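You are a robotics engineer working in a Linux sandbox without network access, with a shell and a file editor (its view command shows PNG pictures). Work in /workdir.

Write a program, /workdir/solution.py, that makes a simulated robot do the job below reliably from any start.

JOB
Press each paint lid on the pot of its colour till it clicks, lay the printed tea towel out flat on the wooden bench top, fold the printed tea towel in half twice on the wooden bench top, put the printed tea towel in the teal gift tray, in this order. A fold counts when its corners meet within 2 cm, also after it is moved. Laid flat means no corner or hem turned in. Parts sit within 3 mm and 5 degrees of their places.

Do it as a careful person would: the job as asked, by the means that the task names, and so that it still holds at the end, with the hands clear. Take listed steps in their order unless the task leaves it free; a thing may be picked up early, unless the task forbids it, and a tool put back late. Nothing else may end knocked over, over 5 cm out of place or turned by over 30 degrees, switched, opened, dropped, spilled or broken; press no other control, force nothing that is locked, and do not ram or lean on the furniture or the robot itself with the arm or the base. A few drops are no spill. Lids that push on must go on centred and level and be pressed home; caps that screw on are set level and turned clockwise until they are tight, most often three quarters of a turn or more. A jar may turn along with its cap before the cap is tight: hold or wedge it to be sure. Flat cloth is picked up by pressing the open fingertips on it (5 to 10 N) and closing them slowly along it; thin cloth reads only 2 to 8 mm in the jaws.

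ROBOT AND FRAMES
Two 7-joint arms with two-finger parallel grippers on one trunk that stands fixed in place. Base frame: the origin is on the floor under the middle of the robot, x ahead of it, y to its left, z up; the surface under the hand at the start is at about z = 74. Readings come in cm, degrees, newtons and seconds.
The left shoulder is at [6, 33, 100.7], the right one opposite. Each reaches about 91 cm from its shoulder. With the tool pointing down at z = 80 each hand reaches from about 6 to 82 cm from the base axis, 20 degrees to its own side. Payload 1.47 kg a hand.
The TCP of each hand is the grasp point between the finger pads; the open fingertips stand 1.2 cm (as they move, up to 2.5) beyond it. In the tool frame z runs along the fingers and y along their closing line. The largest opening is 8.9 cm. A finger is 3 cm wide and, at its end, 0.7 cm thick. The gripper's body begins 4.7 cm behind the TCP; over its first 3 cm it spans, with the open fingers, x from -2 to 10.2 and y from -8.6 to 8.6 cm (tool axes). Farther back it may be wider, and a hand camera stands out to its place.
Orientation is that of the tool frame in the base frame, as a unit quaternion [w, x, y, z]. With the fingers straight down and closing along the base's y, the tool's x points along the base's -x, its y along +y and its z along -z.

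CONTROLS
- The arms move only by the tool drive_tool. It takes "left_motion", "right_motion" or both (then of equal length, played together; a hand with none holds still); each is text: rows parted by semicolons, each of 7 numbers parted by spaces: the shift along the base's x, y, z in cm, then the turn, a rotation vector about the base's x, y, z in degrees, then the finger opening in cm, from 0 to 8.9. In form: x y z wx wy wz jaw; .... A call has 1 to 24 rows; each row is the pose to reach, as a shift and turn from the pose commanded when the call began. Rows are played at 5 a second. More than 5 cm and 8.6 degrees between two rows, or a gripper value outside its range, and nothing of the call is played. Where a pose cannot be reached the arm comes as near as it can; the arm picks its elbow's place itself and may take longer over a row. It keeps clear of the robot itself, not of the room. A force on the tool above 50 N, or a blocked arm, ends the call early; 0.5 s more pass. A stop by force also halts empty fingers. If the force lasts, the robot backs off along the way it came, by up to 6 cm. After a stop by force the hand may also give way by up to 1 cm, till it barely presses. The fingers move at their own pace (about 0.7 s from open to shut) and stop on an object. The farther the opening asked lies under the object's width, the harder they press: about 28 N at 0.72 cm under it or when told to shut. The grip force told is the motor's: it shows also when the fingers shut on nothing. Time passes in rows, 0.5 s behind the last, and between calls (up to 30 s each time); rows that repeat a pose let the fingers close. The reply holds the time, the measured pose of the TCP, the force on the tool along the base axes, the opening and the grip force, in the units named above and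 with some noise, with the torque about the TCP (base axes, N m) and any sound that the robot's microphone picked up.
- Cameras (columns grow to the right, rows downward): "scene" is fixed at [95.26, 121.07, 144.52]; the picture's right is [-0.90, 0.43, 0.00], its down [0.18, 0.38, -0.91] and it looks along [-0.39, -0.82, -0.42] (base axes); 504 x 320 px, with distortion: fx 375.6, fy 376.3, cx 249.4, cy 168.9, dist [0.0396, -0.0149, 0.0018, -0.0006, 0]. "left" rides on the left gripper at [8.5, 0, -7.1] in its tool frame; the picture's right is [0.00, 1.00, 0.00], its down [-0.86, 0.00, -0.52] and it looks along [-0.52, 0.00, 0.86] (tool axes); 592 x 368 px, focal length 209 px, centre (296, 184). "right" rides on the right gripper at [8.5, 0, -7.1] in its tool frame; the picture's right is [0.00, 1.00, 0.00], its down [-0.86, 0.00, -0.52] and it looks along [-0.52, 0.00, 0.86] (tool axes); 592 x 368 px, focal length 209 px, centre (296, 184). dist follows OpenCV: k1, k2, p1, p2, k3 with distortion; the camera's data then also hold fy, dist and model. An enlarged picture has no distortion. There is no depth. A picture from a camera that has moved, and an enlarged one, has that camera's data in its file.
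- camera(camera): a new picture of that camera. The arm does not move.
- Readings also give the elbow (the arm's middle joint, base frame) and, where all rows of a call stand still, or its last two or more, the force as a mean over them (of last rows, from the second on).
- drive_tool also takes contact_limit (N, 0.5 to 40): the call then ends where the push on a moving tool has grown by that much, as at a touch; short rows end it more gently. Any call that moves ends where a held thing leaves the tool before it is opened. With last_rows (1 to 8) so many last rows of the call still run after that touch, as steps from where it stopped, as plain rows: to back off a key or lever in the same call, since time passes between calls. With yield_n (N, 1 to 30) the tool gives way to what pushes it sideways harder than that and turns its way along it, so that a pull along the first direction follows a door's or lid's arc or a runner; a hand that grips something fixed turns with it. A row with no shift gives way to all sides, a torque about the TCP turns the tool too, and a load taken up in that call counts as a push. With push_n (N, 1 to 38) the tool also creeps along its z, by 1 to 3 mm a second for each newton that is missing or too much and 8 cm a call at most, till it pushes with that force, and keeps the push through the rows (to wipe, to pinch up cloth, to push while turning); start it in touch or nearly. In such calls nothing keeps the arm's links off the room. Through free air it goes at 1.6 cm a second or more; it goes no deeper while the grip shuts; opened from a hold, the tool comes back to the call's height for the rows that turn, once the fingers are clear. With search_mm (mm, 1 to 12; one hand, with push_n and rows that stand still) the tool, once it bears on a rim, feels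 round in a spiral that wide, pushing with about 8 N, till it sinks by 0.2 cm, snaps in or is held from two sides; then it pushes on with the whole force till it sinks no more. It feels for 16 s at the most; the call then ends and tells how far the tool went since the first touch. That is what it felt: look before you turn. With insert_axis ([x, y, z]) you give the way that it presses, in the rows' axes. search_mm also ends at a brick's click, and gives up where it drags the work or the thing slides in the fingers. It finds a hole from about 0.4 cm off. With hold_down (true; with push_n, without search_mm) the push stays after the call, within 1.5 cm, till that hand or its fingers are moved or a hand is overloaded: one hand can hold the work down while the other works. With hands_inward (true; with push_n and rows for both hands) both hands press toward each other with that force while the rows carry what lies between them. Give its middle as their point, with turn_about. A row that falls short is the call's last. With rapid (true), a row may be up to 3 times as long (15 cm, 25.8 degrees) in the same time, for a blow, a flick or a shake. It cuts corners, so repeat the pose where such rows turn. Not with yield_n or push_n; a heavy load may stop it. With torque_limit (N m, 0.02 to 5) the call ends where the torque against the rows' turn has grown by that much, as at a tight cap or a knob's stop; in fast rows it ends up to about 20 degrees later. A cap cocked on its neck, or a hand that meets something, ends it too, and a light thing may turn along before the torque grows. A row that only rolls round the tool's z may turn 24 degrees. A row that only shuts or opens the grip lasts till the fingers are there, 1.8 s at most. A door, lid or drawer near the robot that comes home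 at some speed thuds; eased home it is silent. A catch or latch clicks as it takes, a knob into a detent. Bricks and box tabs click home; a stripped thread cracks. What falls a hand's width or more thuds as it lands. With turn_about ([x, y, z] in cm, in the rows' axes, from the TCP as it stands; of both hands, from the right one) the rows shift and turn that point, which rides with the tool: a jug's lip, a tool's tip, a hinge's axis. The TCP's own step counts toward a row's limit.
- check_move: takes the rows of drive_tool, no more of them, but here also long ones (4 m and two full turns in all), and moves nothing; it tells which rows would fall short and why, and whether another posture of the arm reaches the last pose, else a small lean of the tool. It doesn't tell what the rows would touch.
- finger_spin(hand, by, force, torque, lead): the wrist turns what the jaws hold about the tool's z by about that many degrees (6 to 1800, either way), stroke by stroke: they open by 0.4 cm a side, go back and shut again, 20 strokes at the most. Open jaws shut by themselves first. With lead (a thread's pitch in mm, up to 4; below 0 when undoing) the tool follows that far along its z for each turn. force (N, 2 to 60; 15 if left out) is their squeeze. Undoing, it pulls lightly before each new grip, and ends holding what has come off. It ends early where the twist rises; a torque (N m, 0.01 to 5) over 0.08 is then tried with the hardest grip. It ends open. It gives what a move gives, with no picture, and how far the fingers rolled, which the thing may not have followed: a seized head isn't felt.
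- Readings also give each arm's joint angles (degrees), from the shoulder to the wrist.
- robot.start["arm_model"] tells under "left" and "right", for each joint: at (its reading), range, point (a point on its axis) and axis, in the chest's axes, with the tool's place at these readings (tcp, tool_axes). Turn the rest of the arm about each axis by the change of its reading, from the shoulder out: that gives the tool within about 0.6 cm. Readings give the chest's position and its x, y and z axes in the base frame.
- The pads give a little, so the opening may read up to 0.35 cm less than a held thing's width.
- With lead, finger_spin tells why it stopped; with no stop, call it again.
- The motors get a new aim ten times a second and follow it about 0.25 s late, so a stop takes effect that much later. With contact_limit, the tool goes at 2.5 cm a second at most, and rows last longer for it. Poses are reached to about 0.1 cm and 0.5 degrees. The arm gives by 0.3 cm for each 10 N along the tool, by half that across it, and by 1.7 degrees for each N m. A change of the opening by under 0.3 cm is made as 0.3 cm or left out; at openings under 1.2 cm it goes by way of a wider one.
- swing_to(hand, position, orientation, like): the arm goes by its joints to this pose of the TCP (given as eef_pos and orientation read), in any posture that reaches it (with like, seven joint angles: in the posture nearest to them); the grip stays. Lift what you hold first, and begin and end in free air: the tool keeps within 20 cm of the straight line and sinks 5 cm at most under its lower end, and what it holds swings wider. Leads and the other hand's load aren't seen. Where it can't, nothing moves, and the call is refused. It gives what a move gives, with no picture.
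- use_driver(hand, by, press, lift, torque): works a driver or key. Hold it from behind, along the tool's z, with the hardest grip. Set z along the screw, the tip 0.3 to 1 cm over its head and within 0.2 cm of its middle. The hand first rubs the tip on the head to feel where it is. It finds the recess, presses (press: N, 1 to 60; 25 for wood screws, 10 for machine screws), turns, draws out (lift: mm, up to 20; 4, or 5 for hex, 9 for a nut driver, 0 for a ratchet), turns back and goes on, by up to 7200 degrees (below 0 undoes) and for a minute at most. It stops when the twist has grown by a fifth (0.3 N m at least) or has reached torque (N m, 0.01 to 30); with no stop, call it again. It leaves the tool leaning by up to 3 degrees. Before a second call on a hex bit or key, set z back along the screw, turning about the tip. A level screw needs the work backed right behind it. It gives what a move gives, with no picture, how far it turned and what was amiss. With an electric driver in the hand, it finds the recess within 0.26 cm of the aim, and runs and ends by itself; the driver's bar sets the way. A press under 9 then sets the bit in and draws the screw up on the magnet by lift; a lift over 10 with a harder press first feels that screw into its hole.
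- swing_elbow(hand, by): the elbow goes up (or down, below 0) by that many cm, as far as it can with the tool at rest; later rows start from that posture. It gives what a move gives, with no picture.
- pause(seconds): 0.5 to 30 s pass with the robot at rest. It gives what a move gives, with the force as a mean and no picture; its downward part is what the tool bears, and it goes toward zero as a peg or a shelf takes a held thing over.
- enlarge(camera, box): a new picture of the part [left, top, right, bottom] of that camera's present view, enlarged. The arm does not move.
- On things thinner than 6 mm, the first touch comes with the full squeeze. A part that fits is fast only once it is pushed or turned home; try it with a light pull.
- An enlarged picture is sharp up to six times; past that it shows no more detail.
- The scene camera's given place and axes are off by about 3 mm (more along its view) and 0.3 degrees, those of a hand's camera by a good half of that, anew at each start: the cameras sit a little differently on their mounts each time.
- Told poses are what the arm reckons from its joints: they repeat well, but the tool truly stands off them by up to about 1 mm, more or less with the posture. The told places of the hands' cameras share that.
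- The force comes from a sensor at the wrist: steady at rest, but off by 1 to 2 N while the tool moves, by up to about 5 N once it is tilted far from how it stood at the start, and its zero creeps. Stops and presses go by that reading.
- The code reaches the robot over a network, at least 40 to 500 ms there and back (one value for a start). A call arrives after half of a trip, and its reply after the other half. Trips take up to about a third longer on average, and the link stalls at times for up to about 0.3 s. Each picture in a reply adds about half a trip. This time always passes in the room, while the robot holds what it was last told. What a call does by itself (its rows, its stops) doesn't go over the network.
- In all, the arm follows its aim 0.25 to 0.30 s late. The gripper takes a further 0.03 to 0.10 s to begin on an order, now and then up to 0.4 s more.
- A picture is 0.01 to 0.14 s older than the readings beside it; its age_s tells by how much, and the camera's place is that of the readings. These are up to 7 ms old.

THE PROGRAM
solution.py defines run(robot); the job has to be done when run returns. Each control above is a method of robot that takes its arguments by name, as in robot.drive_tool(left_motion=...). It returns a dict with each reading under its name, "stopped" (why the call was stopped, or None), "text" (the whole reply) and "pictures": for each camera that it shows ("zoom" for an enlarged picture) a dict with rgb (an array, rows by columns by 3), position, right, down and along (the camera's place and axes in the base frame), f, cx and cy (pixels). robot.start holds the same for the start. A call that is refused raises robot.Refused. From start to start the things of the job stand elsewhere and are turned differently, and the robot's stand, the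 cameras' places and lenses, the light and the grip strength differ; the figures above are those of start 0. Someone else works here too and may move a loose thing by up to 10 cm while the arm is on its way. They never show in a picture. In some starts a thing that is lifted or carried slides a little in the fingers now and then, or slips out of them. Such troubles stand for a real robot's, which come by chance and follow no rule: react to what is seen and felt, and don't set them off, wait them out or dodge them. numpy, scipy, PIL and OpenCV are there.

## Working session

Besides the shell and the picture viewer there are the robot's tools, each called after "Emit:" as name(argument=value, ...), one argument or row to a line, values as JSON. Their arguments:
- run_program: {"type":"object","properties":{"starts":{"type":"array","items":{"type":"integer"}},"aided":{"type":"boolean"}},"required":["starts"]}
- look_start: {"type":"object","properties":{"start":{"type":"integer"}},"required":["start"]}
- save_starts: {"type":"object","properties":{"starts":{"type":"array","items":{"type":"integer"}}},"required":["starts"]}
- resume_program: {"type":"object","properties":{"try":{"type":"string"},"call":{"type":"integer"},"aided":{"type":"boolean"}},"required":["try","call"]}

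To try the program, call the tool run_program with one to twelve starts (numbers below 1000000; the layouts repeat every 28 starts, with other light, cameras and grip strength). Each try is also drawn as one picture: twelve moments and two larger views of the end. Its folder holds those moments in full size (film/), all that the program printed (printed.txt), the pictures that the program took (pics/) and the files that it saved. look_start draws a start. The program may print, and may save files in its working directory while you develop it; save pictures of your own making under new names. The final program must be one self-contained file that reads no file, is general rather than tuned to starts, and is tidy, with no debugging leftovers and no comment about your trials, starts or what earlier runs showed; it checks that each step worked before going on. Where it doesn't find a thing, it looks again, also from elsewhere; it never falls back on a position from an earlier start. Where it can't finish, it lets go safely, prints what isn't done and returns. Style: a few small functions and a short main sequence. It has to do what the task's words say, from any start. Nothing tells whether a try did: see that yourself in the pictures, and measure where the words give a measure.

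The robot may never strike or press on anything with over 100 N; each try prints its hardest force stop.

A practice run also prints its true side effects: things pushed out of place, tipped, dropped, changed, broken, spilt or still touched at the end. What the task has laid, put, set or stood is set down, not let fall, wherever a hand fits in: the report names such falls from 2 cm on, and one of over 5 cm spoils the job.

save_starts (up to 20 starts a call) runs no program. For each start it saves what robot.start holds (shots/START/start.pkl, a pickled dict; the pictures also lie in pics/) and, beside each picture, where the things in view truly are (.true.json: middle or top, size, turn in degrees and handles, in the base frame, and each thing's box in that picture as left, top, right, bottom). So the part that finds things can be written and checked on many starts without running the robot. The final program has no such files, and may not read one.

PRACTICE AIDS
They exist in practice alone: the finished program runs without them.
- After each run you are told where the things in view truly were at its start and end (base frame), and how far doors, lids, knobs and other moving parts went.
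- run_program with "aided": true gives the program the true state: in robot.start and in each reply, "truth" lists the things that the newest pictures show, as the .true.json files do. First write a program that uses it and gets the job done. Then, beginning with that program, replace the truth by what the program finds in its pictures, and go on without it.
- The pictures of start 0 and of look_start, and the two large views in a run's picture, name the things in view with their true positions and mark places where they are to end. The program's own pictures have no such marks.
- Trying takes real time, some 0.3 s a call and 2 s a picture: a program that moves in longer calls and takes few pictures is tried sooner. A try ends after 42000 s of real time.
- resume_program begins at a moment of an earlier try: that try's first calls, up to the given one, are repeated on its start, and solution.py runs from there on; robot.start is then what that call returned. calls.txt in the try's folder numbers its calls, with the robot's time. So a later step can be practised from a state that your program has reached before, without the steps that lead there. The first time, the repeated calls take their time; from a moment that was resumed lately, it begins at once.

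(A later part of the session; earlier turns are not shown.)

```bash
cd /workdir; cat src/cloth.py
```

```text
X, Y = np.eye(2)
FACING = {"left": 270.0, "right": 90.0}
CROSSWISE = {"left": 180.0, "right": 90.0}
BITES, GAP, HEM, INSET, LAYER = (3.0, 3.4, 3.8), 1.2, 2.1, 1.5, 0.13
LET_FALL = (1.3, 0, 0), (2, 0, 0), (2.7, 0, 0.1), (3.4, 0, 0.3), (3.4, 0, 0.8), (3.4, 0, 2), (3.4, 0, 3.2)
PAT_DOWN = (1.3, 0, 0), (2.3, 0, 0.5), (3.4, 0, 0.9), (3.4, 0, 0.9), (2.4, 1, 0.8), (1.4, 2, 0.2), (1.4, 2, 0), (1.4, 2, 1), (1.4, 2, 5.5)
LEAVE = (1.3, 0, 0), (2, 0, 0.3), (2, 0, 1.5), (2, 0, 3.2)
Bite = collections.namedtuple("Bite", "xy out yaw")
Edge = collections.namedtuple("Edge", "way side layers left right")
Grip = collections.namedtuple("Grip", "yaw inset depth skew", defaults=(3.0, 0))
LOOSE_EDGES = [Edge(way, -1, 1, Grip(270, inset), Grip(yaw, 2.5)) for way, yaw in ((90, 90), (22, 270)) for inset in (2.5, 4.5)]
SINGLE_EDGE = Edge(90, -1, 1, Grip(270, 1.9), Grip(90, 1.9))
DOUBLE_EDGE = Edge(0, -1, 2, Grip(270, 2.8, 2.0, 90), Grip(270, 2.8, 3.2))
SPINE = Edge(0, -1, 4, Grip(270, 3.0, 2.8), Grip(270, 3.0, 2.8))


def right_of(v):
    return vec(v[1], -v[0])


def way_of(ends):
    """The way from an edge's right end, which is given last, to its left one."""
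    return unit(ends[0] - ends[1])


def raised(p, by):
    return p + vec(0, 0, by, 0, 0, 0)


def level_reach(hand, p, limit=63.8):
    """The pose, leaning as far as it takes to reach it, but so that both fingertips stay on one level."""
    way = toward(p[3]) * np.sign(toward(p[3]) @ (p[:2] - SHOULDER[hand][:2]))
    p = p.copy()
    for _ in range(15):
        if stretch(hand, p) > limit and way @ unit(p[:2] - SHOULDER[hand][:2]) > 0.3:
            p += vec(0, 0, 0.04, 0, *(2 * way))
    return reachable(hand, p, limit + 0.4)


def levelled(poses, limit=63.8):
    """The poses within reach; a right hand that stands before the left one leans along with it, so that the wrists keep apart."""
    leaning = {h: level_reach(h, p, limit) for h, p in poses.items()}
    if len(poses) == 2 and poses["left"][0] > poses["right"][0] + 8:
        leaning["right"] = level_reach("right", poses["right"] + leaning["left"] - poses["left"], limit)
    return leaning


def abreast(middle, height, span, yaws=FACING, across=Y):
    """Poses for both hands; across points from the right one to the left one."""
    return {h: reachable(h, pose(middle + SIDE[h] * across * span / 2, TOP + height, yaws[h] + heading(across) - 90)) for h in HANDS}


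def over(hand, xy, height, yaw=180.0):
    return {hand: reachable(hand, pose(xy, TOP + height, yaw))}


def apart(bot):
    return norm(bot.pose("left")[:3] - bot.pose("right")[:3])


def carry(bot, *stations, **options):
    """Takes the hands through the stations and makes sure that they got there."""
    stopped = bot.follow({h: [s[h] for s in stations] for h in stations[0]}, **options)["stopped"]
    if stopped or bot.misses(stations[-1]):
        raise Setback(stopped or "a hand fell short")


class Bench:
    """The bench's near edge, the tray, and the middle of the free lane to the right of it."""

    def __init__(self, bot):
        self.bot = bot
        for xy in ((48, 25), (40, 40), (55, 30), (45, 15)):
            self.post = over("left", xy, 42)
            carry(bot, self.post, jaw=OPEN)
            pic = bot.look("left")
            if self.find_tray(pic):
                break
        else:
            raise Setback("the tray is not to be seen")
        self.post = over("left", (48, max(25, self.tray[1] + 2)), 42)
        self.lane = np.clip(0, self.tray[1] - 45, self.tray[1] - 39)
        scene = Scene(pic, TOP, ((10, self.lane - 5), (60, self.lane + 22)))
        self.edge = np.median(scene.xy[np.argmax(ndi.binary_opening(scene.wood, iterations=3) | scene.cloth, 0), 0, 0])
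        self.area = vec(self.edge, self.lane - 27), vec(self.edge + 76, self.tray[1] + 24)

    def find_tray(self, *pics):
        """The tray is what shows teal both on the level of its rim and on that of its foot."""
        levels = [(Scene(pic, TOP), Scene(pic, TOP + TRAY_HEIGHT)) for pic in pics]
        teal = ndi.binary_opening(np.any([foot.teal & rim.teal for foot, rim in levels], 0), iterations=2)
        if not teal.any():
            return False
        middle, size, angle = cv2.minAreaRect(np.float32(levels[0][0].xy[largest(ndi.binary_dilation(teal, iterations=20), teal) & teal]))
        log("TRAYSEEN", vec(*middle), vec(*size), angle, TRUTH.get("towel tray", {}).get("top"), TRUTH.get("towel tray", {}).get("yaw"))
        if abs(np.sort(size) - TRAY_SIZE).max() > 2.5:
            return False
        self.tray, self.tray_way = vec(*middle), toward(nearest_turn(angle + 90 * (size[1] > size[0]), 90, 180))
        return True

    def free(self, xy, margin):
        """Whether these places keep that far from the bench's edge and the tray's walls."""
        beyond_wall = (abs((xy - self.tray) @ np.array([right_of(self.tray_way), self.tray_way]).T) - TRAY_SIZE / 2).max(-1)
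        return (abs(beyond_wall) > margin) & (xy > self.area[0] + margin - (2.5, 0)).all(-1)

    def has_room(self, bite, opening):
        middle, half = bite.xy + bite.out * opening / 2, toward(bite.yaw + 90) * (opening / 2 + 0.3)
        return self.free(np.linspace(middle - half, middle + half), 1.9).all()

    def see(self, hand, around=None, radius=9, height=0.2, plain=0.0):
        if around is None:
            return Scene(self.bot.look(hand), TOP + height, self.area)
        return Scene(self.bot.look(hand), TOP + height, (np.maximum(around - radius, self.area[0]), around + radius), 0.1 if radius < 15 else 0.2, plain)

    def overview(self):
        carry(self.bot, self.post | over("right", (self.edge + 27, self.lane - 6.5), 38, 90), jaw=OPEN)
        log("JOINTS", *[self.bot.state[h + "_joint angles"] for h in HANDS])
        for h in HANDS:
            self.bot.relax(h)
        self.find_tray(self.bot.look("left"))
        return self.see("right")

    def close_view(self, xy, yaw=180):
        carry(self.bot, over("left", self.bot.pose("left")[:2] + 12 * Y, 22, self.bot.pose("left")[3]))
        carry(self.bot, self.post | over("right", xy, 22, yaw), jaw=OPEN)
        self.find_tray(self.bot.look("left"))
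        scene = self.see("right", height=0.5)
        log("FOLDED", vec(*cv2.minAreaRect(np.float32(scene.points()))[1]), scene.area(), TW())
        return scene

    def ends_below(self, guesses, side, height, radius=9):
        """Each hand's close view of its end of an edge."""
        return np.array([self.see(h, guesses[i], radius, height, 0.01).ends(way_of(guesses), side)[i] for i, h in enumerate(HANDS)])


def above(bites, height):
    return levelled({h: pose(bite.xy, TOP + height, bite.yaw) for h, bite in bites.items()})


def finger_loads(bot, hand, unloaded, spread):
    """The sum of the forces on the two fingertips, and by how much the outer one bears more."""
    force, torque = np.split(bot.wrench(hand) - unloaded, 2)
    torque = 100 * torque - np.cross(TIP * pointing(bot.pose(hand)), force)
    return force[2], 2 * torque[:2] @ right_of(spread) / (spread @ spread)


def stroke(bot, bites, jaws, thickness, base, force, heights=(8, 3.5, 1.5), balanced=False):
    """One fingertip holds the cloth down at the bite, while the other one, farther out and that much lower, goes through these openings."""
    def touching(h, jaw):
        height = bases[h] + drops[h] * (1 - min(jaw, 3) / 6)
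        return pose(bites[h].xy + bites[h].out * jaw / 2, TOP + height, bites[h].yaw, -bites[h].out * np.degrees(drops[h] / max(jaw, 3)))

    def at(jaw):
        return {h: advance(touching(h, jaw) + leans[h], TIP - tip_length(jaw)) for h in bites}

    bases, drops = dict.fromkeys(bites, base + 0.05), dict.fromkeys(bites, thickness)
    hardest = {h: max((raised(touching(h, jaw), 2) for jaw in jaws), key=lambda p: stretch(h, p)) for h in bites}
    leans = {h: p - hardest[h] for h, p in levelled(hardest).items()}
    carry(bot, *({h: reachable(h, raised(p, z), 64.2) for h, p in at(jaws[0]).items()} for z in heights), jaw=jaws[0])
    unloaded, now = {h: bot.wrench(h) for h in bites}, at(jaws[0])
    carry(bot, now, step=0.4)
    for _ in range(6):
        loads = {h: finger_loads(bot, h, unloaded[h], bite.out * (jaws[0] + 0.7)) for h, bite in bites.items()}
        log("LOAD", *[vec(*loads[h], drops[h], bases[h]) for h in bites])
        if all(press > 0.6 * force - 2.7 and (not balanced or press - abs(excess - 1) > 0.55 * force) for press, excess in loads.values()):
            break
        for h, (press, excess) in loads.items():
            tilt = 0.12 * np.clip((1 - excess) / press, -1, 1) if balanced and press > 3 else 0
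            drops[h] += tilt
            bases[h] += np.clip((press - force) / 18, -force / 25, 0.6) - tilt / 2
        bot.play({h: [[*motion(now[h], p), jaws[0]]] for h, p in at(jaws[0]).items()})
        now = at(jaws[0])
    log("PRESS")
    if max(loads.values())[0] > 35:
        raise Setback("the fingers stand on something")
    bot.play({h: [[*motion(now[h], at(jaw)[h]), jaw] for jaw in jaws] for h in bites})


def pinch(bot, bench, bites, opening, thickness, base=0.0, force=7):
    """Ploughs the cloth up against the inner fingertip and lifts it. Returns whether the fingers hold any."""
    if not all(bench.has_room(bite, opening) for bite in bites.values()):
        raise Setback("no room for the fingers")
    stroke(bot, bites, (*np.arange(opening, 1.3, -0.5), 0), thickness, base, force)
    bot.follow({h: [p] for h, p in above(bites, 2.7 + thickness).items()}, step=1.5)
    return all(0.15 < bot.width(h) < 2.5 for h in bites)


def release(bot, outs, steps):
    """Opens outward only, so that the hem between the fingers falls that way; steps give opening, advance and rise."""
    rows = {}
    for h, out in outs.items():
        way, back = rotation(bot.pose(h)).apply([[0, 1, 0], [0, 0, -1]])
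        way, back = way * np.sign(way[:2] @ out), back if back[0] < 0 else vec(0, 0, 1)
        rows[h] = [[*(way * jaw / 2 + vec(*out, 0) * ahead + back * max(rise, -way[2] * jaw)), 0, 0, 0, jaw] for jaw, ahead, rise in steps]
    bot.play(rows)


def grip_spots(bench, scene, hand):
    points = scene.xy[ndi.distance_transform_edt(scene.cloth) * scene.cell > 2.6]
    return points[bench.free(points, 5.2) & (abs(norm(points - SHOULDER[hand][:2]) - 49) < 29) & (SIDE[hand] * (points[:, 1] - bench.lane) > -20)]


def take_anywhere(bot, bench, scene, hand, away_from):
    """Pinches the top layer as far from that point as the hand can."""
    spots = grip_spots(bench, scene, hand)
    if not len(spots):
        raise Setback("the towel is out of reach")
    spot = spots[np.argmax(norm(spots - away_from))]
    yaw = heading(spot - SHOULDER[hand][:2]) + 180
    if stretch(hand, pose(spot, TOP + 3)) < 63.8:
        yaw = nearest_turn(heading(spot - away_from) + 90, 180, 180)
    out = toward(nearest_turn(yaw + 90, heading(spot - scene.points().mean(0)), 180))
    for opening, *touch in ((4.0, 0, 0.3, 7), (6.0, 0.25, 0, 12)):
        if pinch(bot, bench, {hand: Bite(spot - out * opening / 2, out, yaw)}, opening, *touch):
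            return
    raise Setback("the fingers did not get the towel")


def take_corner(bot, bench, hand, corner, depth, yaw):
    bite = Bite(corner.xy + corner.short * INSET + corner.long * depth, -corner.long, nearest_turn(heading(corner.short), yaw, 180))
    held = bench.has_room(bite, depth + GAP) and pinch(bot, bench, {hand: bite}, depth + GAP, LAYER)
    zoom(bot, [hand], "corner")
    return held


def drop_end(bot, hand):
    carry(bot, over(hand, bot.pose(hand), 2.5, bot.pose(hand)[3]), step=3)
    bot.play({hand: [[0, 0, rise, 0, 0, 0, 3.5] for rise in (0, 3, 7)]})


def fetch(bot, bench):
    """The left hand brings the towel into the lane. Returns the right hand's view of it and where it was let go."""
    for offset in (8, -12, 24):
        carry(bot, over("left", bench.tray + (15, offset), 30, 270) | over("right", (bench.edge + 22, bench.lane - 32), 30, 90))
        scene = bench.see("left", height=2)
        if len(grip_spots(bench, scene, "left")):
            break
    take_anywhere(bot, bench, scene, "left", scene.points().mean(0) + (10, 10))
    end = vec(bench.edge + 50, bench.lane + 22)
    carry(bot, over("left", bot.pose("left")[:2] - (4, 4), 36), over("left", (bench.edge + 5, bench.lane + 2), 46))
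    carry(bot, over("left", end, 8), step=3.5)
    drop_end(bot, "left")
    carry(bot, bench.post | over("right", (bench.edge + 20, bench.lane + 3), 23, 90), jaw=OPEN)
    bot.relax("right")
    scene = bench.see("right")
    log("FETCHED", TW())
    return scene, end


def trail(bot, bench, scene, away_from):
    """The right hand drags the towel up over the bench's edge, so that a corner comes last. Returns how far it went."""
    start, end = vec(bench.edge - 5, min(bench.lane + 10, 0)), vec(bench.edge + 57, bench.lane - 13)
    take_anywhere(bot, bench, scene, "right", away_from)
    carry(bot, over("right", bot.pose("right"), 15), over("right", (bench.edge + 13, bench.lane), 50), over("right", start, 58))
    carry(bot, over("right", start, 44), over("right", (start + end) / 2, 20), over("right", end, 8), over("right", end - (17, 9), 17), step=4.2)
    bot.relax("right")
    return start, end


def take_tip(bot, bench, start, end):
    """The left hand takes the trailing corner, if that is far enough from the right one. Returns how far."""
    for depth in BITES:
        carry(bot, over("left", start + (17, 0), 23, 270), jaw=OPEN)
        scene = bench.see("left", start + (17, -7), 22)
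        if scene.area() < 10:
            return 0
        tip = scene.farthest(start - end)
        inward = unit(scene.points()[norm(scene.points() - tip) < 8].mean(0) - tip)
        seen = [c for c in scene.corners() if norm(c.xy - tip) < 4]
        log("TIP", depth, norm(tip - end), [(np.round(c.xy, 1).tolist(), round(c.flaw, 2)) for c in scene.corners(1)], bot.width("right"), DIST(bot.pose("right")), DIST(vec(*tip, TOP)))
        if norm(tip - end) < 42:
            return 0
        if take_corner(bot, bench, "left", seen[0] if seen else Corner(tip - right_of(inward) * INSET, inward, right_of(inward), 1), depth, 240):
            return norm(tip - end)
    return 0


def take_diagonal(bot, bench, scene):
    """Returns a span that the hands can spread to."""
    scene, end = (scene, scene.points().mean(0) + (-4, 4)) if len(grip_spots(bench, scene, "right")) else fetch(bot, bench)
    for _ in range(4):
        start, end = trail(bot, bench, scene, end)
        length = take_tip(bot, bench, start, end)
        if length:
            return min(length - 2.5, 44)
        carry(bot, bench.post | over("right", end - (10, 0), 6), jaw={"left": OPEN})
        drop_end(bot, "right")
        scene = bench.overview()
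    raise Setback("no two opposite corners found")


def lay_diagonal(bot, bench, span):
    """Laid down by its diagonal the towel shows its other corners. The right hand lets go."""
    near = vec(max(bench.edge + 6, 29), bench.lane + 20 - span / 2)
< truncated lines 296-339 >
...rque"][2] - twist


class Hold:
    """The way both hands hold an edge of the towel, and where they have to be for any other place of it."""

    def __init__(self, edge, ends, deeper=0.0):
        self.edge, self.ends, self.deeper = edge, ends, deeper
        self.length = norm(ends[0] - ends[1])
        self.bites = self.bites_for(ends.mean(0), way_of(ends), edge.side)
        self.opening = max(toward(grip.skew) @ (grip.depth, grip.inset) for grip in edge[-2:]) + deeper + GAP

    def bites_for(self, middle, across, side):
        """Side is 1 or -1 for an edge that lies facing to the right or left of its way, and 0 for one that the towel hangs from."""
        bites, turn = {}, nearest_turn(heading(across), self.edge.way) - 90
        for h, grip in zip(HANDS, self.edge[-2:]):
            ways = np.array([side * right_of(across), SIDE[h] * across])
            out = toward(grip.skew) @ ways
            xy = middle + (-grip.depth, self.length / 2 - grip.inset) @ ways - out * self.deeper
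            bites[h] = Bite(xy, out, grip.yaw + turn + side * SIDE[h] * grip.skew)
        return bites

    def poses(self, middle, across, side, height):
        return {h: reachable(h, pose(bite.xy, TOP + height, bite.yaw), 62.2) for h, bite in self.bites_for(middle, across, side).items()}

    def lifted(self, back, height, flat=1):
        across = way_of(self.ends)
        return self.poses(self.ends.mean(0) - self.edge.side * right_of(across) * back, across, self.edge.side * flat, height)

    def possible(self, bench):
        return (way_of(self.ends) @ toward(self.edge.way) > 0.85 and 15.5 < norm(self.bites["left"].xy - self.bites["right"].xy) < SHORT
                and all(bench.has_room(bite, self.opening) and 22.5 < norm(bite.xy - SHOULDER[h][:2]) < 77 for h, bite in self.bites.items()))


def close_on(bot, bench, hold):
    """Returns whether all layers came up with the fingers."""
    thickness, force = {1: (LAYER, 7), 2: (0.21, 13), 4: (0.42, V.get('force', 15))}[hold.edge.layers]
    stroke(bot, hold.bites, (*np.arange(hold.opening, 1.3, -0.5), 0), thickness, 0, force, (5.5, 3, 1.5), hold.edge.layers > 1)
    far = np.argmax(hold.ends[:, 0])
    if hold.edge.layers > 1:
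        zoom(bot, [HANDS[far]], "shut")
        log("SHUT", bot.pose(HANDS[far])[:3], TW())
    with contextlib.suppress(Setback):
        if hold.edge.layers == 1:
            carry(bot, above(hold.bites, 2.8), step=1.5)
            return min(map(bot.width, HANDS)) > 0.15
        if hold.edge.layers == 4:
            carry(bot, hold.lifted(0, 2.5), hold.lifted(0, 6.5), step=2)
            return bot.width("left") > 0.29 and bot.width("right") > 0.15
        carry(bot, hold.lifted(0, 2.5), hold.lifted(7, 6.5, 0.45), step=2)
        behind = bench.see(HANDS[far], hold.ends[far], 12).cover(hold.ends[far] - 2 * X, 4)
        log("BEHIND", behind)
        return min(map(bot.width, HANDS)) > 0.15 and behind < 0.06
    return False


def take_edge(bot, bench, scene, edge):
    """Lifts all layers of the edge by its two ends."""
    hold = Hold(edge, scene.ends(scene.axis(toward(edge.way)), edge.side))
    for deeper in (0, 0.6, 1.2):
        carry(bot, above(hold.bites, 10), jaw=OPEN)
        hold = Hold(edge, bench.ends_below(hold.ends, edge.side, 0.4 if edge.layers == 1 else 1.1), deeper)
        log("ENDS", edge.layers, deeper, *hold.ends, TW())
        if not hold.possible(bench):
            raise Setback("the edge is out of shape")
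        held = close_on(bot, bench, hold)
        zoom(bot, HANDS, "edge")
        log("HELD", held, *[bot.width(h) for h in HANDS], *[bot.pose(h)[:3] for h in HANDS], TW())
        if held:
            return hold
        carry(bot, hold.lifted(-0.3, 2), hold.lifted(-0.5, 0.3 + 0.1 * edge.layers), step=1.5)
        release(bot, {h: bite.out for h, bite in hold.bites.items()}, LET_FALL)
    raise Setback("the fingers did not get the whole edge")


def set_down(bot, goal, out):
    carry(bot, *({h: p + vec(*(-back * out), rise, 0, 0, 0) for h, p in goal.items()} for back, rise in ((2, 3), (0, 1.2), (0, 0.4), (0, 0))), step=2.5)


def comb_out(bot, bench, yaws, span):
    """Hangs the towel in front of the bench, draws it up over the edge and lays it down at full length."""
    length, tail = LONG - HEM, vec(max(bench.edge + 4, 27), bench.lane)
    too_far = norm(tail + (LONG, span / 2) - SHOULDER["left"][:2]) - 80
    tail[1] += np.clip(too_far, 0, 2)
    way = toward(np.clip(1.5 * (too_far - 4), 0, 4.5))
    grip = span, yaws, -right_of(way)
    front, end = tail - way * (tail[0] - bench.edge + 5), tail + way * length
    carry(bot, abreast(front + (15, 2), 30, span - 1, {h: (bot.pose(h)[3] + yaws[h]) / 2 for h in HANDS}), abreast(front, LONG + 2, *grip))
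    carry(bot, *(abreast(xy, z, *grip) for xy, z in ((front, LONG - 10), (front + 31 * way, 7), (end - 6 * way, 4))), step=3.8)
    set_down(bot, {h: p - vec(*(2.7 * way), 0, 0, 0, 0) for h, p in abreast(end + 2.7 * way, 0.85, *grip).items()}, way)
    release(bot, dict.fromkeys(HANDS, way), PAT_DOWN)
    log("COMBED", tail, TW())


def loose_edge(bench, scene):
    """A short edge that the hands can take, with an end that the print shows to be a corner."""
    for edge in LOOSE_EDGES if scene.area() > 0.62 * LONG * SHORT else ():
        across = scene.axis(toward(edge.way))
        ends = scene.ends(across)
        known = any(norm(c.xy - end) < 3 and abs(c.short @ across) > 0.8 for c in scene.corners(0.6) for end in ends)
        if known and Hold(edge, ends).possible(bench):
            return edge


def spread(bot, bench, scene, edge):
    """Combs the towel out by this loose edge, or else by a short edge that is first found in the heap."""
    if edge:
        take_edge(bot, bench, scene, edge)
        yaws = {"left": edge.left.yaw, "right": edge.right.yaw}
        comb_out(bot, bench, yaws, pull_taut(bot, bench, yaws, SHORT - edge.left.inset - edge.right.inset)[0])
    else:
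        take_ear(bot, bench, take_diagonal(bot, bench, scene))
        span, twist = pull_taut(bot, bench, CROSSWISE, SHORT - 2)
        comb_out(bot, bench, FACING | {"left": 90 if twist < 0 and span > 25 else 270}, span)


def flatten(bot, bench):
    passes = 0
    for turn in range(14):
        scene = bench.overview()
        edge = passes < 3 and loose_edge(bench, scene)
        log("VIEW_flat", turn, scene.lies_flat(), edge and edge.way, scene.cloth.sum() * 0.04 / 1680, TW(), [(np.round(c.xy, 1).tolist(), round(c.flaw, 2)) for c in scene.corners(1)])
        if passes and scene.lies_flat() and Hold(SINGLE_EDGE, scene.ends(scene.axis(Y))).possible(bench):
            return scene
        LATE(bot)
        passes = passes + 1 if edge else 0
        try:
            spread(bot, bench, scene, edge)
        except Setback as trouble:
            log("SETBACK", trouble, [f.name for f in _tb.extract_tb(trouble.__traceback__)][1:])
            let_go(bot, bench)
            passes *= 3
    raise Setback("the towel does not lie flat")


def lay_edge(bot, hold, middle, across, side, height, steps):
    bites = hold.bites_for(middle, across, side)
    set_down(bot, hold.poses(middle, across, side, height), side * right_of(across))
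    zoom(bot, HANDS, "down")
    log("DOWN", *[bot.pose(h)[:3] for h in HANDS], TW())
    release(bot, {h: bite.out for h, bite in bites.items()}, steps)
    zoom(bot, HANDS, "loose")
    log("LOOSE", TW())
    carry(bot, hold.poses(middle, across, side, 5), hold.poses(middle, across, side, 10))


def turn_over(bot, bench, scene, edge, low, high, arc, level):
    """Lifts the edge toward the opposite one, whose middle is first drawn within these bounds. Returns the hold and the ends of the lower half."""
    ends = scene.ends(scene.axis(toward(edge.way)), -edge.side)
    across, hold = way_of(ends), take_edge(bot, bench, scene, edge)
    ends += ends.mean(0).clip(low, high) - ends.mean(0)
    carry(bot, *(hold.poses(ends.mean(0) - right_of(across) * back, across, side, height) for back, height, side in arc), step=2.8)
    ends = bench.ends_below(ends, 1, level, 8.5)
    log("TAILS", *ends, norm(ends[0] - ends[1]) - hold.length, TW())
    if abs(norm(ends[0] - ends[1]) - hold.length) > 3:
        raise Setback("the lower half is out of shape")
    return hold, ends


def iron(bot, bites, layers):
    """One fingertip holds the layers down, while the other one strokes their hem outward."""
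    stroke(bot, bites, (0, *np.arange(1.3, 8.6, 0.6)), 0, 0.1 * layers + 0.05, 14, (6, 3, 1.5))
    log("IRONED", *[vec(bot.force(h)[2], bot.width(h)) for h in bites])
    carry(bot, {h: reachable(h, raised(bot.pose(h), 4)) for h in bites})


def fold_along(bot, bench, scene):
    """Turns the near half over onto the far one."""
    arc = (29, 26, 0), (22, 20.5, 0), (14, 13, 0)
    hold, ends = turn_over(bot, bench, scene, SINGLE_EDGE, None, (max(bench.edge + 28, 55), bench.tray[1] - 40), arc, 0.4)
    goal = ends + np.outer(V["beyond1"], right_of(way_of(ends)))
    middle, across = goal.mean(0) - V["aside1"] * way_of(goal), way_of(goal)
    carry(bot, hold.poses(middle - right_of(across) * 6, across, 1, 7), step=2.8)
    lay_edge(bot, hold, middle, across, 1, 0.95, PAT_DOWN)
    for again in (0, 1):
        carry(bot, hold.poses(middle, across, 1, 10), jaw=OPEN)
        for h in HANDS:
            bot.look(h, (176, 85, 416, 234))
        log("CORNERS", again, *ends, TW())
        hands = [] if again else IRON_WHICH()
        if not hands:
            break
        bites = hold.bites_for(middle, across, 1)
        iron(bot, {h: bites[h]._replace(xy=ends[i] - 9.8 * bites[h].out - SIDE[h] * 2 * across) for i, h in enumerate(HANDS) if h in hands}, 2)
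    return bench.close_view(middle - X * LONG / 4)


def fold_across(bot, bench, scene):
    """Turns the left half over onto the right one."""
    arc = (25, 13, 0), (16, 12, 0), (10, 9, 0.4), (6, 7, 0.7)
    hold, ends = turn_over(bot, bench, scene, V["double"], (0, min(-12, bench.tray[1] - 38)), None, arc, 1.1)
    across = way_of(ends)
    middle = ends[0] + across * (V["along2"] - hold.length / 2) + right_of(across) * V["beyond2"]
    lay_edge(bot, hold, middle, across, 1, 0.88, LET_FALL)
    return bench.close_view(middle + Y * SHORT / 4)


def sweep(bot, pin, start, end, level, force):
    """The right hand holds the layers down, while the left one strokes their slack out from start to end."""
    yaw = nearest_turn(heading(end - start) + 90, 270, 180)
    now = levelled({"left": pose(end, level + 2.5, yaw), "right": pose(pin, level + 2.5, yaw)})
    now["left"][:2] = start
    carry(bot, {h: reachable(h, raised(p, 5)) for h, p in now.items()}, now, jaw=0)
    unloaded, forces = {h: bot.force(h)[2] for h in HANDS}, {"left": force, "right": 11}
    rises = dict.fromkeys(HANDS, -1.85)
    for _ in range(7):
        bot.play({h: [[0, 0, rise * part, 0, 0, 0, 0] for part in ((0.6, 0.8, 1) if rise < -1 else (1,))] for h, rise in rises.items()})
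        excess = {h: (bot.force(h)[2] - unloaded[h]) / forces[h] - 1 for h in HANDS}
        log("PINS", *[vec(bot.force(h)[2] - unloaded[h], bot.pose(h)[2] - level) for h in HANDS])
        if max(map(abs, excess.values())) < 0.3:
            break
        rises = {h: np.clip(excess[h] * forces[h] / 18, -0.3, 0.6) for h in HANDS}
    bot.play({"left": [[*shift, 0, 0, 0, 0, 0] for shift in np.linspace((0, 0), end - start, int(norm(end - start)) + 2)[1:]]})
    carry(bot, {h: reachable(h, raised(bot.pose(h), 4)) for h in HANDS})
    zoom(bot, ["left"], "swept")
    log("SWEPT", TW())


def smooth(bot, bench, scene):
    ends = scene.ends(scene.axis(X), 1)
    along = way_of(ends)
    out = right_of(along)
    if V["iron2"]:
        carry(bot, over("right", ends[1] - 8 * along, 20))
        iron(bot, {"left": Bite(ends[0] - 9.5 * along - 2.2 * out, along, heading(along) + 270)}, 4)
        zoom(bot, ["left"], "swept")
        log("SWEPT", TW())
    sweep(bot, ends[1] + 3.5 * along - 5 * out, ends[0] - 5 * along - 2.6 * out, ends[0] + 0.3 * along - 2.6 * out, TOP, V["sweep"])
    scene = bench.close_view(ends[0] - 3 * along - 9.5 * out, 270)
    log("JUDGE", TW())
    return scene


def put_in_tray(bot, bench, scene):
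    """Lifts the folded towel by its last fold and draws it into the tray over the far wall."""
    hold, across = take_edge(bot, bench, scene, V["spine"]), bench.tray_way
    start, angle, far = hold.ends.mean(0), heading(way_of(hold.ends)), right_of(across)
    way = (0, 0, 11), (0, 0.05, 17), (0.1, 0.3, 21), (0.5, 0.7, 22), (1, 1, 22)
    carry(bot, *(hold.poses(start + (bench.tray + 11.5 * far - start) * gone, toward(angle + (90 - angle) * turned), -1, z) for gone, turned, z in way), step=3.5)
    bot.look("scene"); log("HUNG", TW())
    descent = (11.5, 17.5), (6, 16), (1.5, 12.5), (-2.3, 8), (-5.3, 5.5)
    carry(bot, *(hold.poses(bench.tray + far * ahead - across, across, -1, z) for ahead, z in descent), step=2)
    lay_edge(bot, hold, bench.tray - 9.6 * far - across, across, -1, 1.1, LEAVE)


def let_go(bot, bench):
    """Lays down in the lane whatever the hands still hold, and lifts them clear."""
    for h in HANDS:
        bot.relax(h)
    holding = [h for h in HANDS if bot.jaw[h] == 0 and bot.width(h) > 0.08]
    if holding and max(bot.pose(h)[2] for h in holding) > TOP + 8:
        middle = np.mean([bot.pose(h)[:2] for h in HANDS], 0)
        spread = {h: (bot.pose(h)[:2] - middle) * min(1, 45 / apart(bot)) for h in HANDS}
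        bot.follow({h: [reachable(h, pose(vec(bench.edge + ahead, bench.lane + 3) + spread[h], TOP + height, bot.pose(h)[3]))
                        for ahead, height in ((16, 42), (36, 25), (36, 5))] for h in HANDS})
    bot.fingers(HANDS, 4)
    for h in sorted(HANDS, key=lambda h: -bot.pose(h)[0]):
        clear = raised(bot.pose(h), max(0, TOP + 14 - bot.pose(h)[2]))
        bot.go(h, *(reachable(h, clear + vec(0, SIDE[h] * aside, 0, 0, 0, 0)) for aside in (0, 10)))


V.update(double=DOUBLE_EDGE, spine=SPINE)


def pack_towel(bot, bench, scene=None):
    scene = scene or flatten(bot, bench)
    finish(bot, bench, fold_along(bot, bench, scene))


def finish(bot, bench, scene):
    put_in_tray(bot, bench, smooth(bot, bench, fold_across(bot, bench, scene)))
    for again in (0, 1):
        carry(bot, over("right", bot.pose("right")[:2] - 8 * Y, 16, bot.pose("right")[3]))
        carry(bot, over("left", bench.tray + (5, 1), 22, 90) | over("right", (bench.edge + 20, bench.tray[1] - 40), 24), jaw=OPEN)
        scene = Scene(bot.look("left"), TOP + 0.9, (bench.tray - 18, bench.tray + 18), 0.1)
        log("END", TW())
        if not again:
            ends = scene.ends(scene.axis(bench.tray_way), -1)
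            along, out = way_of(ends), right_of(way_of(ends))
            corner = scene.corner(along, out)
            way = unit(1.5 * out + along)
            carry(bot, over("left", bench.tray + (5, 6), 18, 200))
            sweep(bot, ends[1] + 3.5 * along + 2.5 * out, corner - 8 * way, corner - 2.2 * way, TOP + 0.4, V["sweep"])
```

```bash
cd /workdir; sed -n 290,342p src/cloth.py; cat src/clothsee.py src/geom.py
```

```text
    raise Setback("no two opposite corners found")


def lay_diagonal(bot, bench, span):
    """Laid down by its diagonal the towel shows its other corners. The right hand lets go."""
    near = vec(max(bench.edge + 6, 29), bench.lane + 20 - span / 2)
    carry(bot, abreast(near + (20, 0), 39, span, CROSSWISE), abreast(near + (36, 0), 37, span, CROSSWISE))
    carry(bot, *(abreast(near + (x, 0), z, span, CROSSWISE) for x, z in ((20, 20), (6, 7), (0, 4.5))), step=4)
    bot.play({"right": [[0, 0, rise, 0, 0, 0, 3.5] for rise in (0, 3, 7)]})


def find_ear(bot, bench):
    """The corner next to the one in the left hand, if it lies open."""
    hold = bot.pose("left")[:2]
    carry(bot, over("right", hold + (24, -19), 24, 90), jaw=OPEN)
    scene = bench.see("right", hold + (28, -12), 22)
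    points = scene.points()
    ear = points[np.argmax(points @ toward(25) - 3 * (norm(points - hold) - SHORT).clip(0))]
    short = unit(hold - ear)
    log("EARS", ear, norm(hold - ear), [(np.round(c.xy, 1).tolist(), round(c.flaw, 2), round(heading(c.short) - heading(short))) for c in scene.corners(1)], DIST(bot.pose("left")), DIST(vec(*ear, TOP)))
    seen = [c for c in scene.corners() if norm(c.xy - ear) < 6 and c.short @ short > 0.6]
    if norm(ear - hold) > 23 - 2 * bool(seen):
        return seen[0] if seen else Corner(ear, -right_of(short), short, 1)


def take_ear(bot, bench, span):
    """The right hand changes from the diagonal to the short edge."""
    for again in (False, True):
        if again:
            take_anywhere(bot, bench, bench.see("right"), "right", bot.pose("left")[:2])
        lay_diagonal(bot, bench, max(apart(bot), span - 3) if again else span)
        for depth in BITES:
            ear = find_ear(bot, bench)
            if not ear:
                break
            if take_corner(bot, bench, "right", ear, depth, 160):
                return
    raise Setback("the fingers did not get the corner")


def pull_taut(bot, bench, yaws, limit):
    """Returns the span at which the held edge is taut, and how it twists the left hand."""
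    middle, span = vec(bench.edge + 14, bench.lane + 2), np.clip(apart(bot), 23, 26)
    carry(bot, abreast(middle, 27, span, yaws))
    slack, twist = bot.force("left")[1], bot.state["left_ft_torque"][2]
    while span < limit and slack - bot.force("left")[1] < 4:
        span += 2.5 if span < 27 else 1.2
        carry(bot, abreast(middle, 27, span, yaws))
    log("NOTE U%.1f/%.1f/%.2f" % (span, slack - bot.force("left")[1], bot.state["left_ft_torque"][2] - twist))
    return min(span, limit, SHORT - 2 * INSET), bot.state["left_ft_torque"][2] - twist


class Hold:


LONG, SHORT = 48.0, 35.0
STARS = np.array([(2.67 + 10.67 * i, 3.5 + 7 * j) for i in range(2) for j in range(2)])
HEARTS = np.array([(8, 7), (8, 14), (18.67, 7)])
TRAY_SIZE, TRAY_HEIGHT = vec(22.5, 30), 3.5
BENCH_AREA = (10, -70), (105, 75)
Corner = collections.namedtuple("Corner", "xy long short flaw")


def largest(mask, weight=None):
    """The connected part of the mask that holds the most weight."""
    parts, count = ndi.label(mask)
    totals = ndi.sum(mask if weight is None else weight, parts, range(1, count + 1))
    return parts == 1 + np.argmax(totals) if count and max(totals) > 0 else mask & False


def flooded(rgb, inside, outside):
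    """The inside, grown up to the sharpest edges that part it from the outside."""
    return cv2.watershed(np.uint8(rgb), np.int32(np.where(inside, 2, outside))) == 2


def shades(rgb):
    return np.moveaxis(np.log(cv2.GaussianBlur(np.float32(rgb), (0, 0), 0.8) + 5), -1, 0)


def wood_colour(pic):
    """Warmth (red over blue) and blue of the bench top, which is the warmest large thing in the picture."""
    r, g, b = shades(pic["rgb"])
    brown = (r > 4.3) & (abs(r - b - 0.35) < 0.3) & (abs(r - g - 0.63 * (r - b)) < 0.05)
    if not brown.any():
        raise Setback("the bench is not to be seen")
    wood = brown & (r - b > np.percentile((r - b)[brown], 80) - 0.12)
    return np.median((r - b)[wood]), np.median(b[wood])


class Scene(Plan):
    """Wood, tray and towel as one picture shows them on the level z; plain is the weight of cloth that shows no print."""

    def __init__(self, pic, z=TOP, area=BENCH_AREA, cell=0.2, plain=0.0):
        super().__init__(pic, z, *area, cell)
        r, g, b = shades(self.rgb)
        warmth, blue = wood_colour(pic)
        self.clear = self.seen & (np.maximum(r, b) > 4.3)
        self.wood = self.clear & (r - b > warmth - 0.15) & (r - g < 0.45)
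        self.teal = self.seen & (g - r > 0.35) & (b - g < 0.3)
        stars = self.clear & (b - g > 0.2) & (b - r > 0.3) & (g - r < 1.3 * (b - g))
        hearts = self.clear & (r - g > 0.4) & (r - g > 2.8 * (g - b))
        blue = np.median(b[self.wood]) if self.wood.mean() > 0.1 else blue
        paleness = np.where(self.clear & (r - b < warmth - 0.1) & (g - r < 0.2), (warmth - r + b).clip(max=0.4) + b - blue, 0)
        pale, marks = paleness > (0.58 if plain else 0.8), stars | hearts
        sure = ndi.binary_closing(pale | marks, iterations=2)
        cloth = ndi.binary_opening(sure | flooded(self.rgb, sure, paleness < 0.25) & (paleness > 0.45), iterations=2)
        self.printed = pale & ndi.maximum_filter(marks, int(5 / cell))
        self.cloth = ndi.binary_fill_holes(largest(cloth, self.printed + plain * pale))
        self.stars, self.hearts = self.middles(self.clear & (b - g > 0.12) & (b - r > 0.18)), self.middles(hearts)

    def middles(self, marks):
        _, _, stats, middles = cv2.connectedComponentsWithStats(np.uint8(marks & self.cloth))
        return self.low + self.cell * middles[1:, ::-1][stats[1:, -1] * self.cell ** 2 > 1.3]

    def area(self):
        return self.cloth.sum() * self.cell ** 2

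    def points(self):
        if self.area() < 4:
            raise Setback("the towel is not to be seen")
        return self.xy[self.cloth]

    def farthest(self, direction):
        return self.points()[np.argmax(self.points() @ direction)]

    def axis(self, near):
        """The way of the outline's sides that is nearest to this one."""
        return toward(nearest_turn(cv2.minAreaRect(np.float32(self.points()))[2], heading(near), 90))

    def at(self, mask, xy):
        return ndi.map_coordinates(mask, ((np.atleast_2d(xy) - self.low) / self.cell).T, order=0)

    def cover(self, xy, radius):
        return (self.cloth | self.printed)[norm(self.xy - xy) < radius].mean()

    def corner(self, u, v, near=None):
        """The corner of the outline between the sides that face u and v."""
        points = self.points()
        points = points[norm(points - (self.farthest(u + v) if near is None else near)) < 3.5]
        return u * np.percentile(points @ u, 98) + v * np.percentile(points @ v, 98)

    def ends(self, across, side=-1):
        """The left and right end of the side that runs this way and faces to its left (-1) or right (1)."""
        return np.array([self.corner(side * right_of(across), SIDE[h] * across) for h in HANDS])

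    def frames(self):
        """For each star, taken as a corner star, the corner that the print implies and the ways of its long and short edge."""
        for star, heart, turn in itertools.product(self.stars, self.hearts, (1, -1)):
            if 5.2 < norm(heart - star) < 7.4:
                angle = heading(heart - star) - turn * heading(HEARTS[0] - STARS[0])
                axes = np.array([toward(angle), toward(angle + 90 * turn)])
                pairs = [(due, min(seen - star, key=lambda mark: norm(mark - due)))
                         for marks, seen in ((STARS[1:], self.stars), (HEARTS, self.hearts)) for due in (marks - STARS[0]) @ axes]
                angle += np.mean([nearest_turn(heading(mark) - heading(due), 0) for due, mark in pairs if norm(mark - due) < 1.7])
                axes = np.array([toward(angle), toward(angle + 90 * turn)])
                yield star - STARS[0] @ axes, axes

    def flaw(self, xy, axes):
        """How much the outline differs from a square corner here; the tip weighs most."""
        spots = np.mgrid[-3:5:0.25, -3:5:0.25].reshape(2, -1).T
        depth, places = spots.min(1), xy + spots @ axes
        wrong = np.where(depth > 0, ~self.at(self.cloth, places), self.at(self.cloth | ~self.seen, places))
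        return np.sum(wrong * (abs(depth) > 0.6) / (1 + norm(spots) / 2)) / 16

    def corners(self, limit=0.25):
        """The towel's own corners that lie open on the bench."""
        found = []
        for c in sorted((Corner(xy, *axes, self.flaw(xy, axes)) for xy, axes in self.frames()), key=lambda c: c.flaw):
            if c.flaw < limit and all(norm(c.xy - f.xy) > 6 for f in found):
                found.append(c._replace(xy=self.corner(-c.long, -c.short, c.xy)))
        return found

    def tips(self):
        """The four ends of the outline's diagonals, in order round it."""
        return np.array([self.farthest(toward(heading(self.axis((1, 0))) + a)) for a in (45, 135, 225, 315)])

    def lies_flat(self):
        """Whether the whole print shows, with full sides and a margin beyond each corner star."""
        if len(self.stars) < 25 or self.area() < LONG * SHORT:
            return False
        sides = list(zip(self.tips(), np.roll(self.tips(), -1, 0), (LONG, SHORT, LONG, SHORT)))
        gaps = ndi.distance_transform_edt(~self.cloth) * self.cell
        return all(norm(a - b) > full - 2 and self.at(gaps, np.linspace(a, b)).max() < 1.6 and norm(self.stars - a).min() > 2.8 for a, b, full in sides)


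def project(pic, points):
    d = np.asarray(points, float) - pic["position"]
    depth = np.maximum(d @ pic["along"], 1e-3)
    return np.stack([pic["cx"] + pic["f"] * (d @ pic["right"]) / depth,
                     pic["cy"] + pic["f"] * (d @ pic["down"]) / depth], -1) - 0.5


def locate(pic, pixels, z):
    """Where the rays of these pixels meet the level plane at height z."""
    px = np.asarray(pixels, float) + 0.5
    ray = (pic["along"] + (px[..., :1] - pic["cx"]) / pic["f"] * pic["right"]
           + (px[..., 1:] - pic["cy"]) / pic["f"] * pic["down"])
    return pic["position"] + ray * (z - pic["position"][2]) / np.minimum(ray[..., 2:], -1e-3)


def sample(image, pixels):
    px = np.float32(pixels)
    return cv2.remap(image, px[..., 0], px[..., 1], cv2.INTER_LINEAR)


def lab(rgb):
    return cv2.cvtColor(np.float32(rgb) / 255, cv2.COLOR_RGB2Lab)


class Plan:
    """A picture redrawn as seen from above on the level z; rows run along x, columns along y."""

    def __init__(self, pic, z, low, high, cell):
        self.low, self.cell = np.asarray(low, float), cell
        x, y = np.meshgrid(*(np.arange(a, b, cell) for a, b in zip(low, high)), indexing="ij")
        self.xy = np.dstack([x, y])
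        px = project(pic, np.dstack([x, y, np.full(x.shape, z)]))
        self.rgb = sample(np.float32(pic["rgb"]), px)
        self.seen = sample(np.ones(pic["rgb"].shape[:2], np.float32), px) > 0.99

    def around(self, image, radius):
        """The image's values at this distance from each cell, in 16 directions."""
        shifts = [toward(a) * radius / self.cell for a in np.arange(16) * 22.5]
        return np.array([cv2.warpAffine(image, np.float32([[1, 0, -v], [0, 1, -u]]), image.shape[1::-1]) for u, v in shifts])

    def peaks(self, score, least, apart):
        """Cells where the score peaks, the best one last."""
        top = (score == ndi.maximum_filter(score, int(2 * apart / self.cell))) & (score > least)
        return sorted(zip(*np.nonzero(top)), key=lambda i: score[i])


def white_balance(pic):
    """Gains that give the bench top, which fills most of the picture, its usual colour."""
    plan = Plan(pic, TOP, (35, -50), (85, 25), 0.5)
    wood = plan.rgb[plan.seen & (plan.rgb[..., 0] > np.maximum(plan.rgb[..., 1], 70))] + 5
    gains = vec(1.26, 1, 0.84) / np.median(wood / wood[:, 1:2], 0) if len(wood) else np.ones(3)
    return gains / gains.min()


def maximise(score, guess, spread, rounds=12, count=300):
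    """Cross-entropy search; score rates a whole array of candidates at once."""
    random = np.random.default_rng(0)
    best, cover = np.asarray(guess, float), np.diag(np.square(spread, dtype=float))
    for _ in range(rounds):
        tries = np.vstack([best, random.multivariate_normal(best, cover, count)])
        elite = tries[np.argsort(-score(tries))[:count // 8]]
        cover = 0.3 * cover + 0.7 * np.cov(elite.T)
        best = elite[0]
    return best
```

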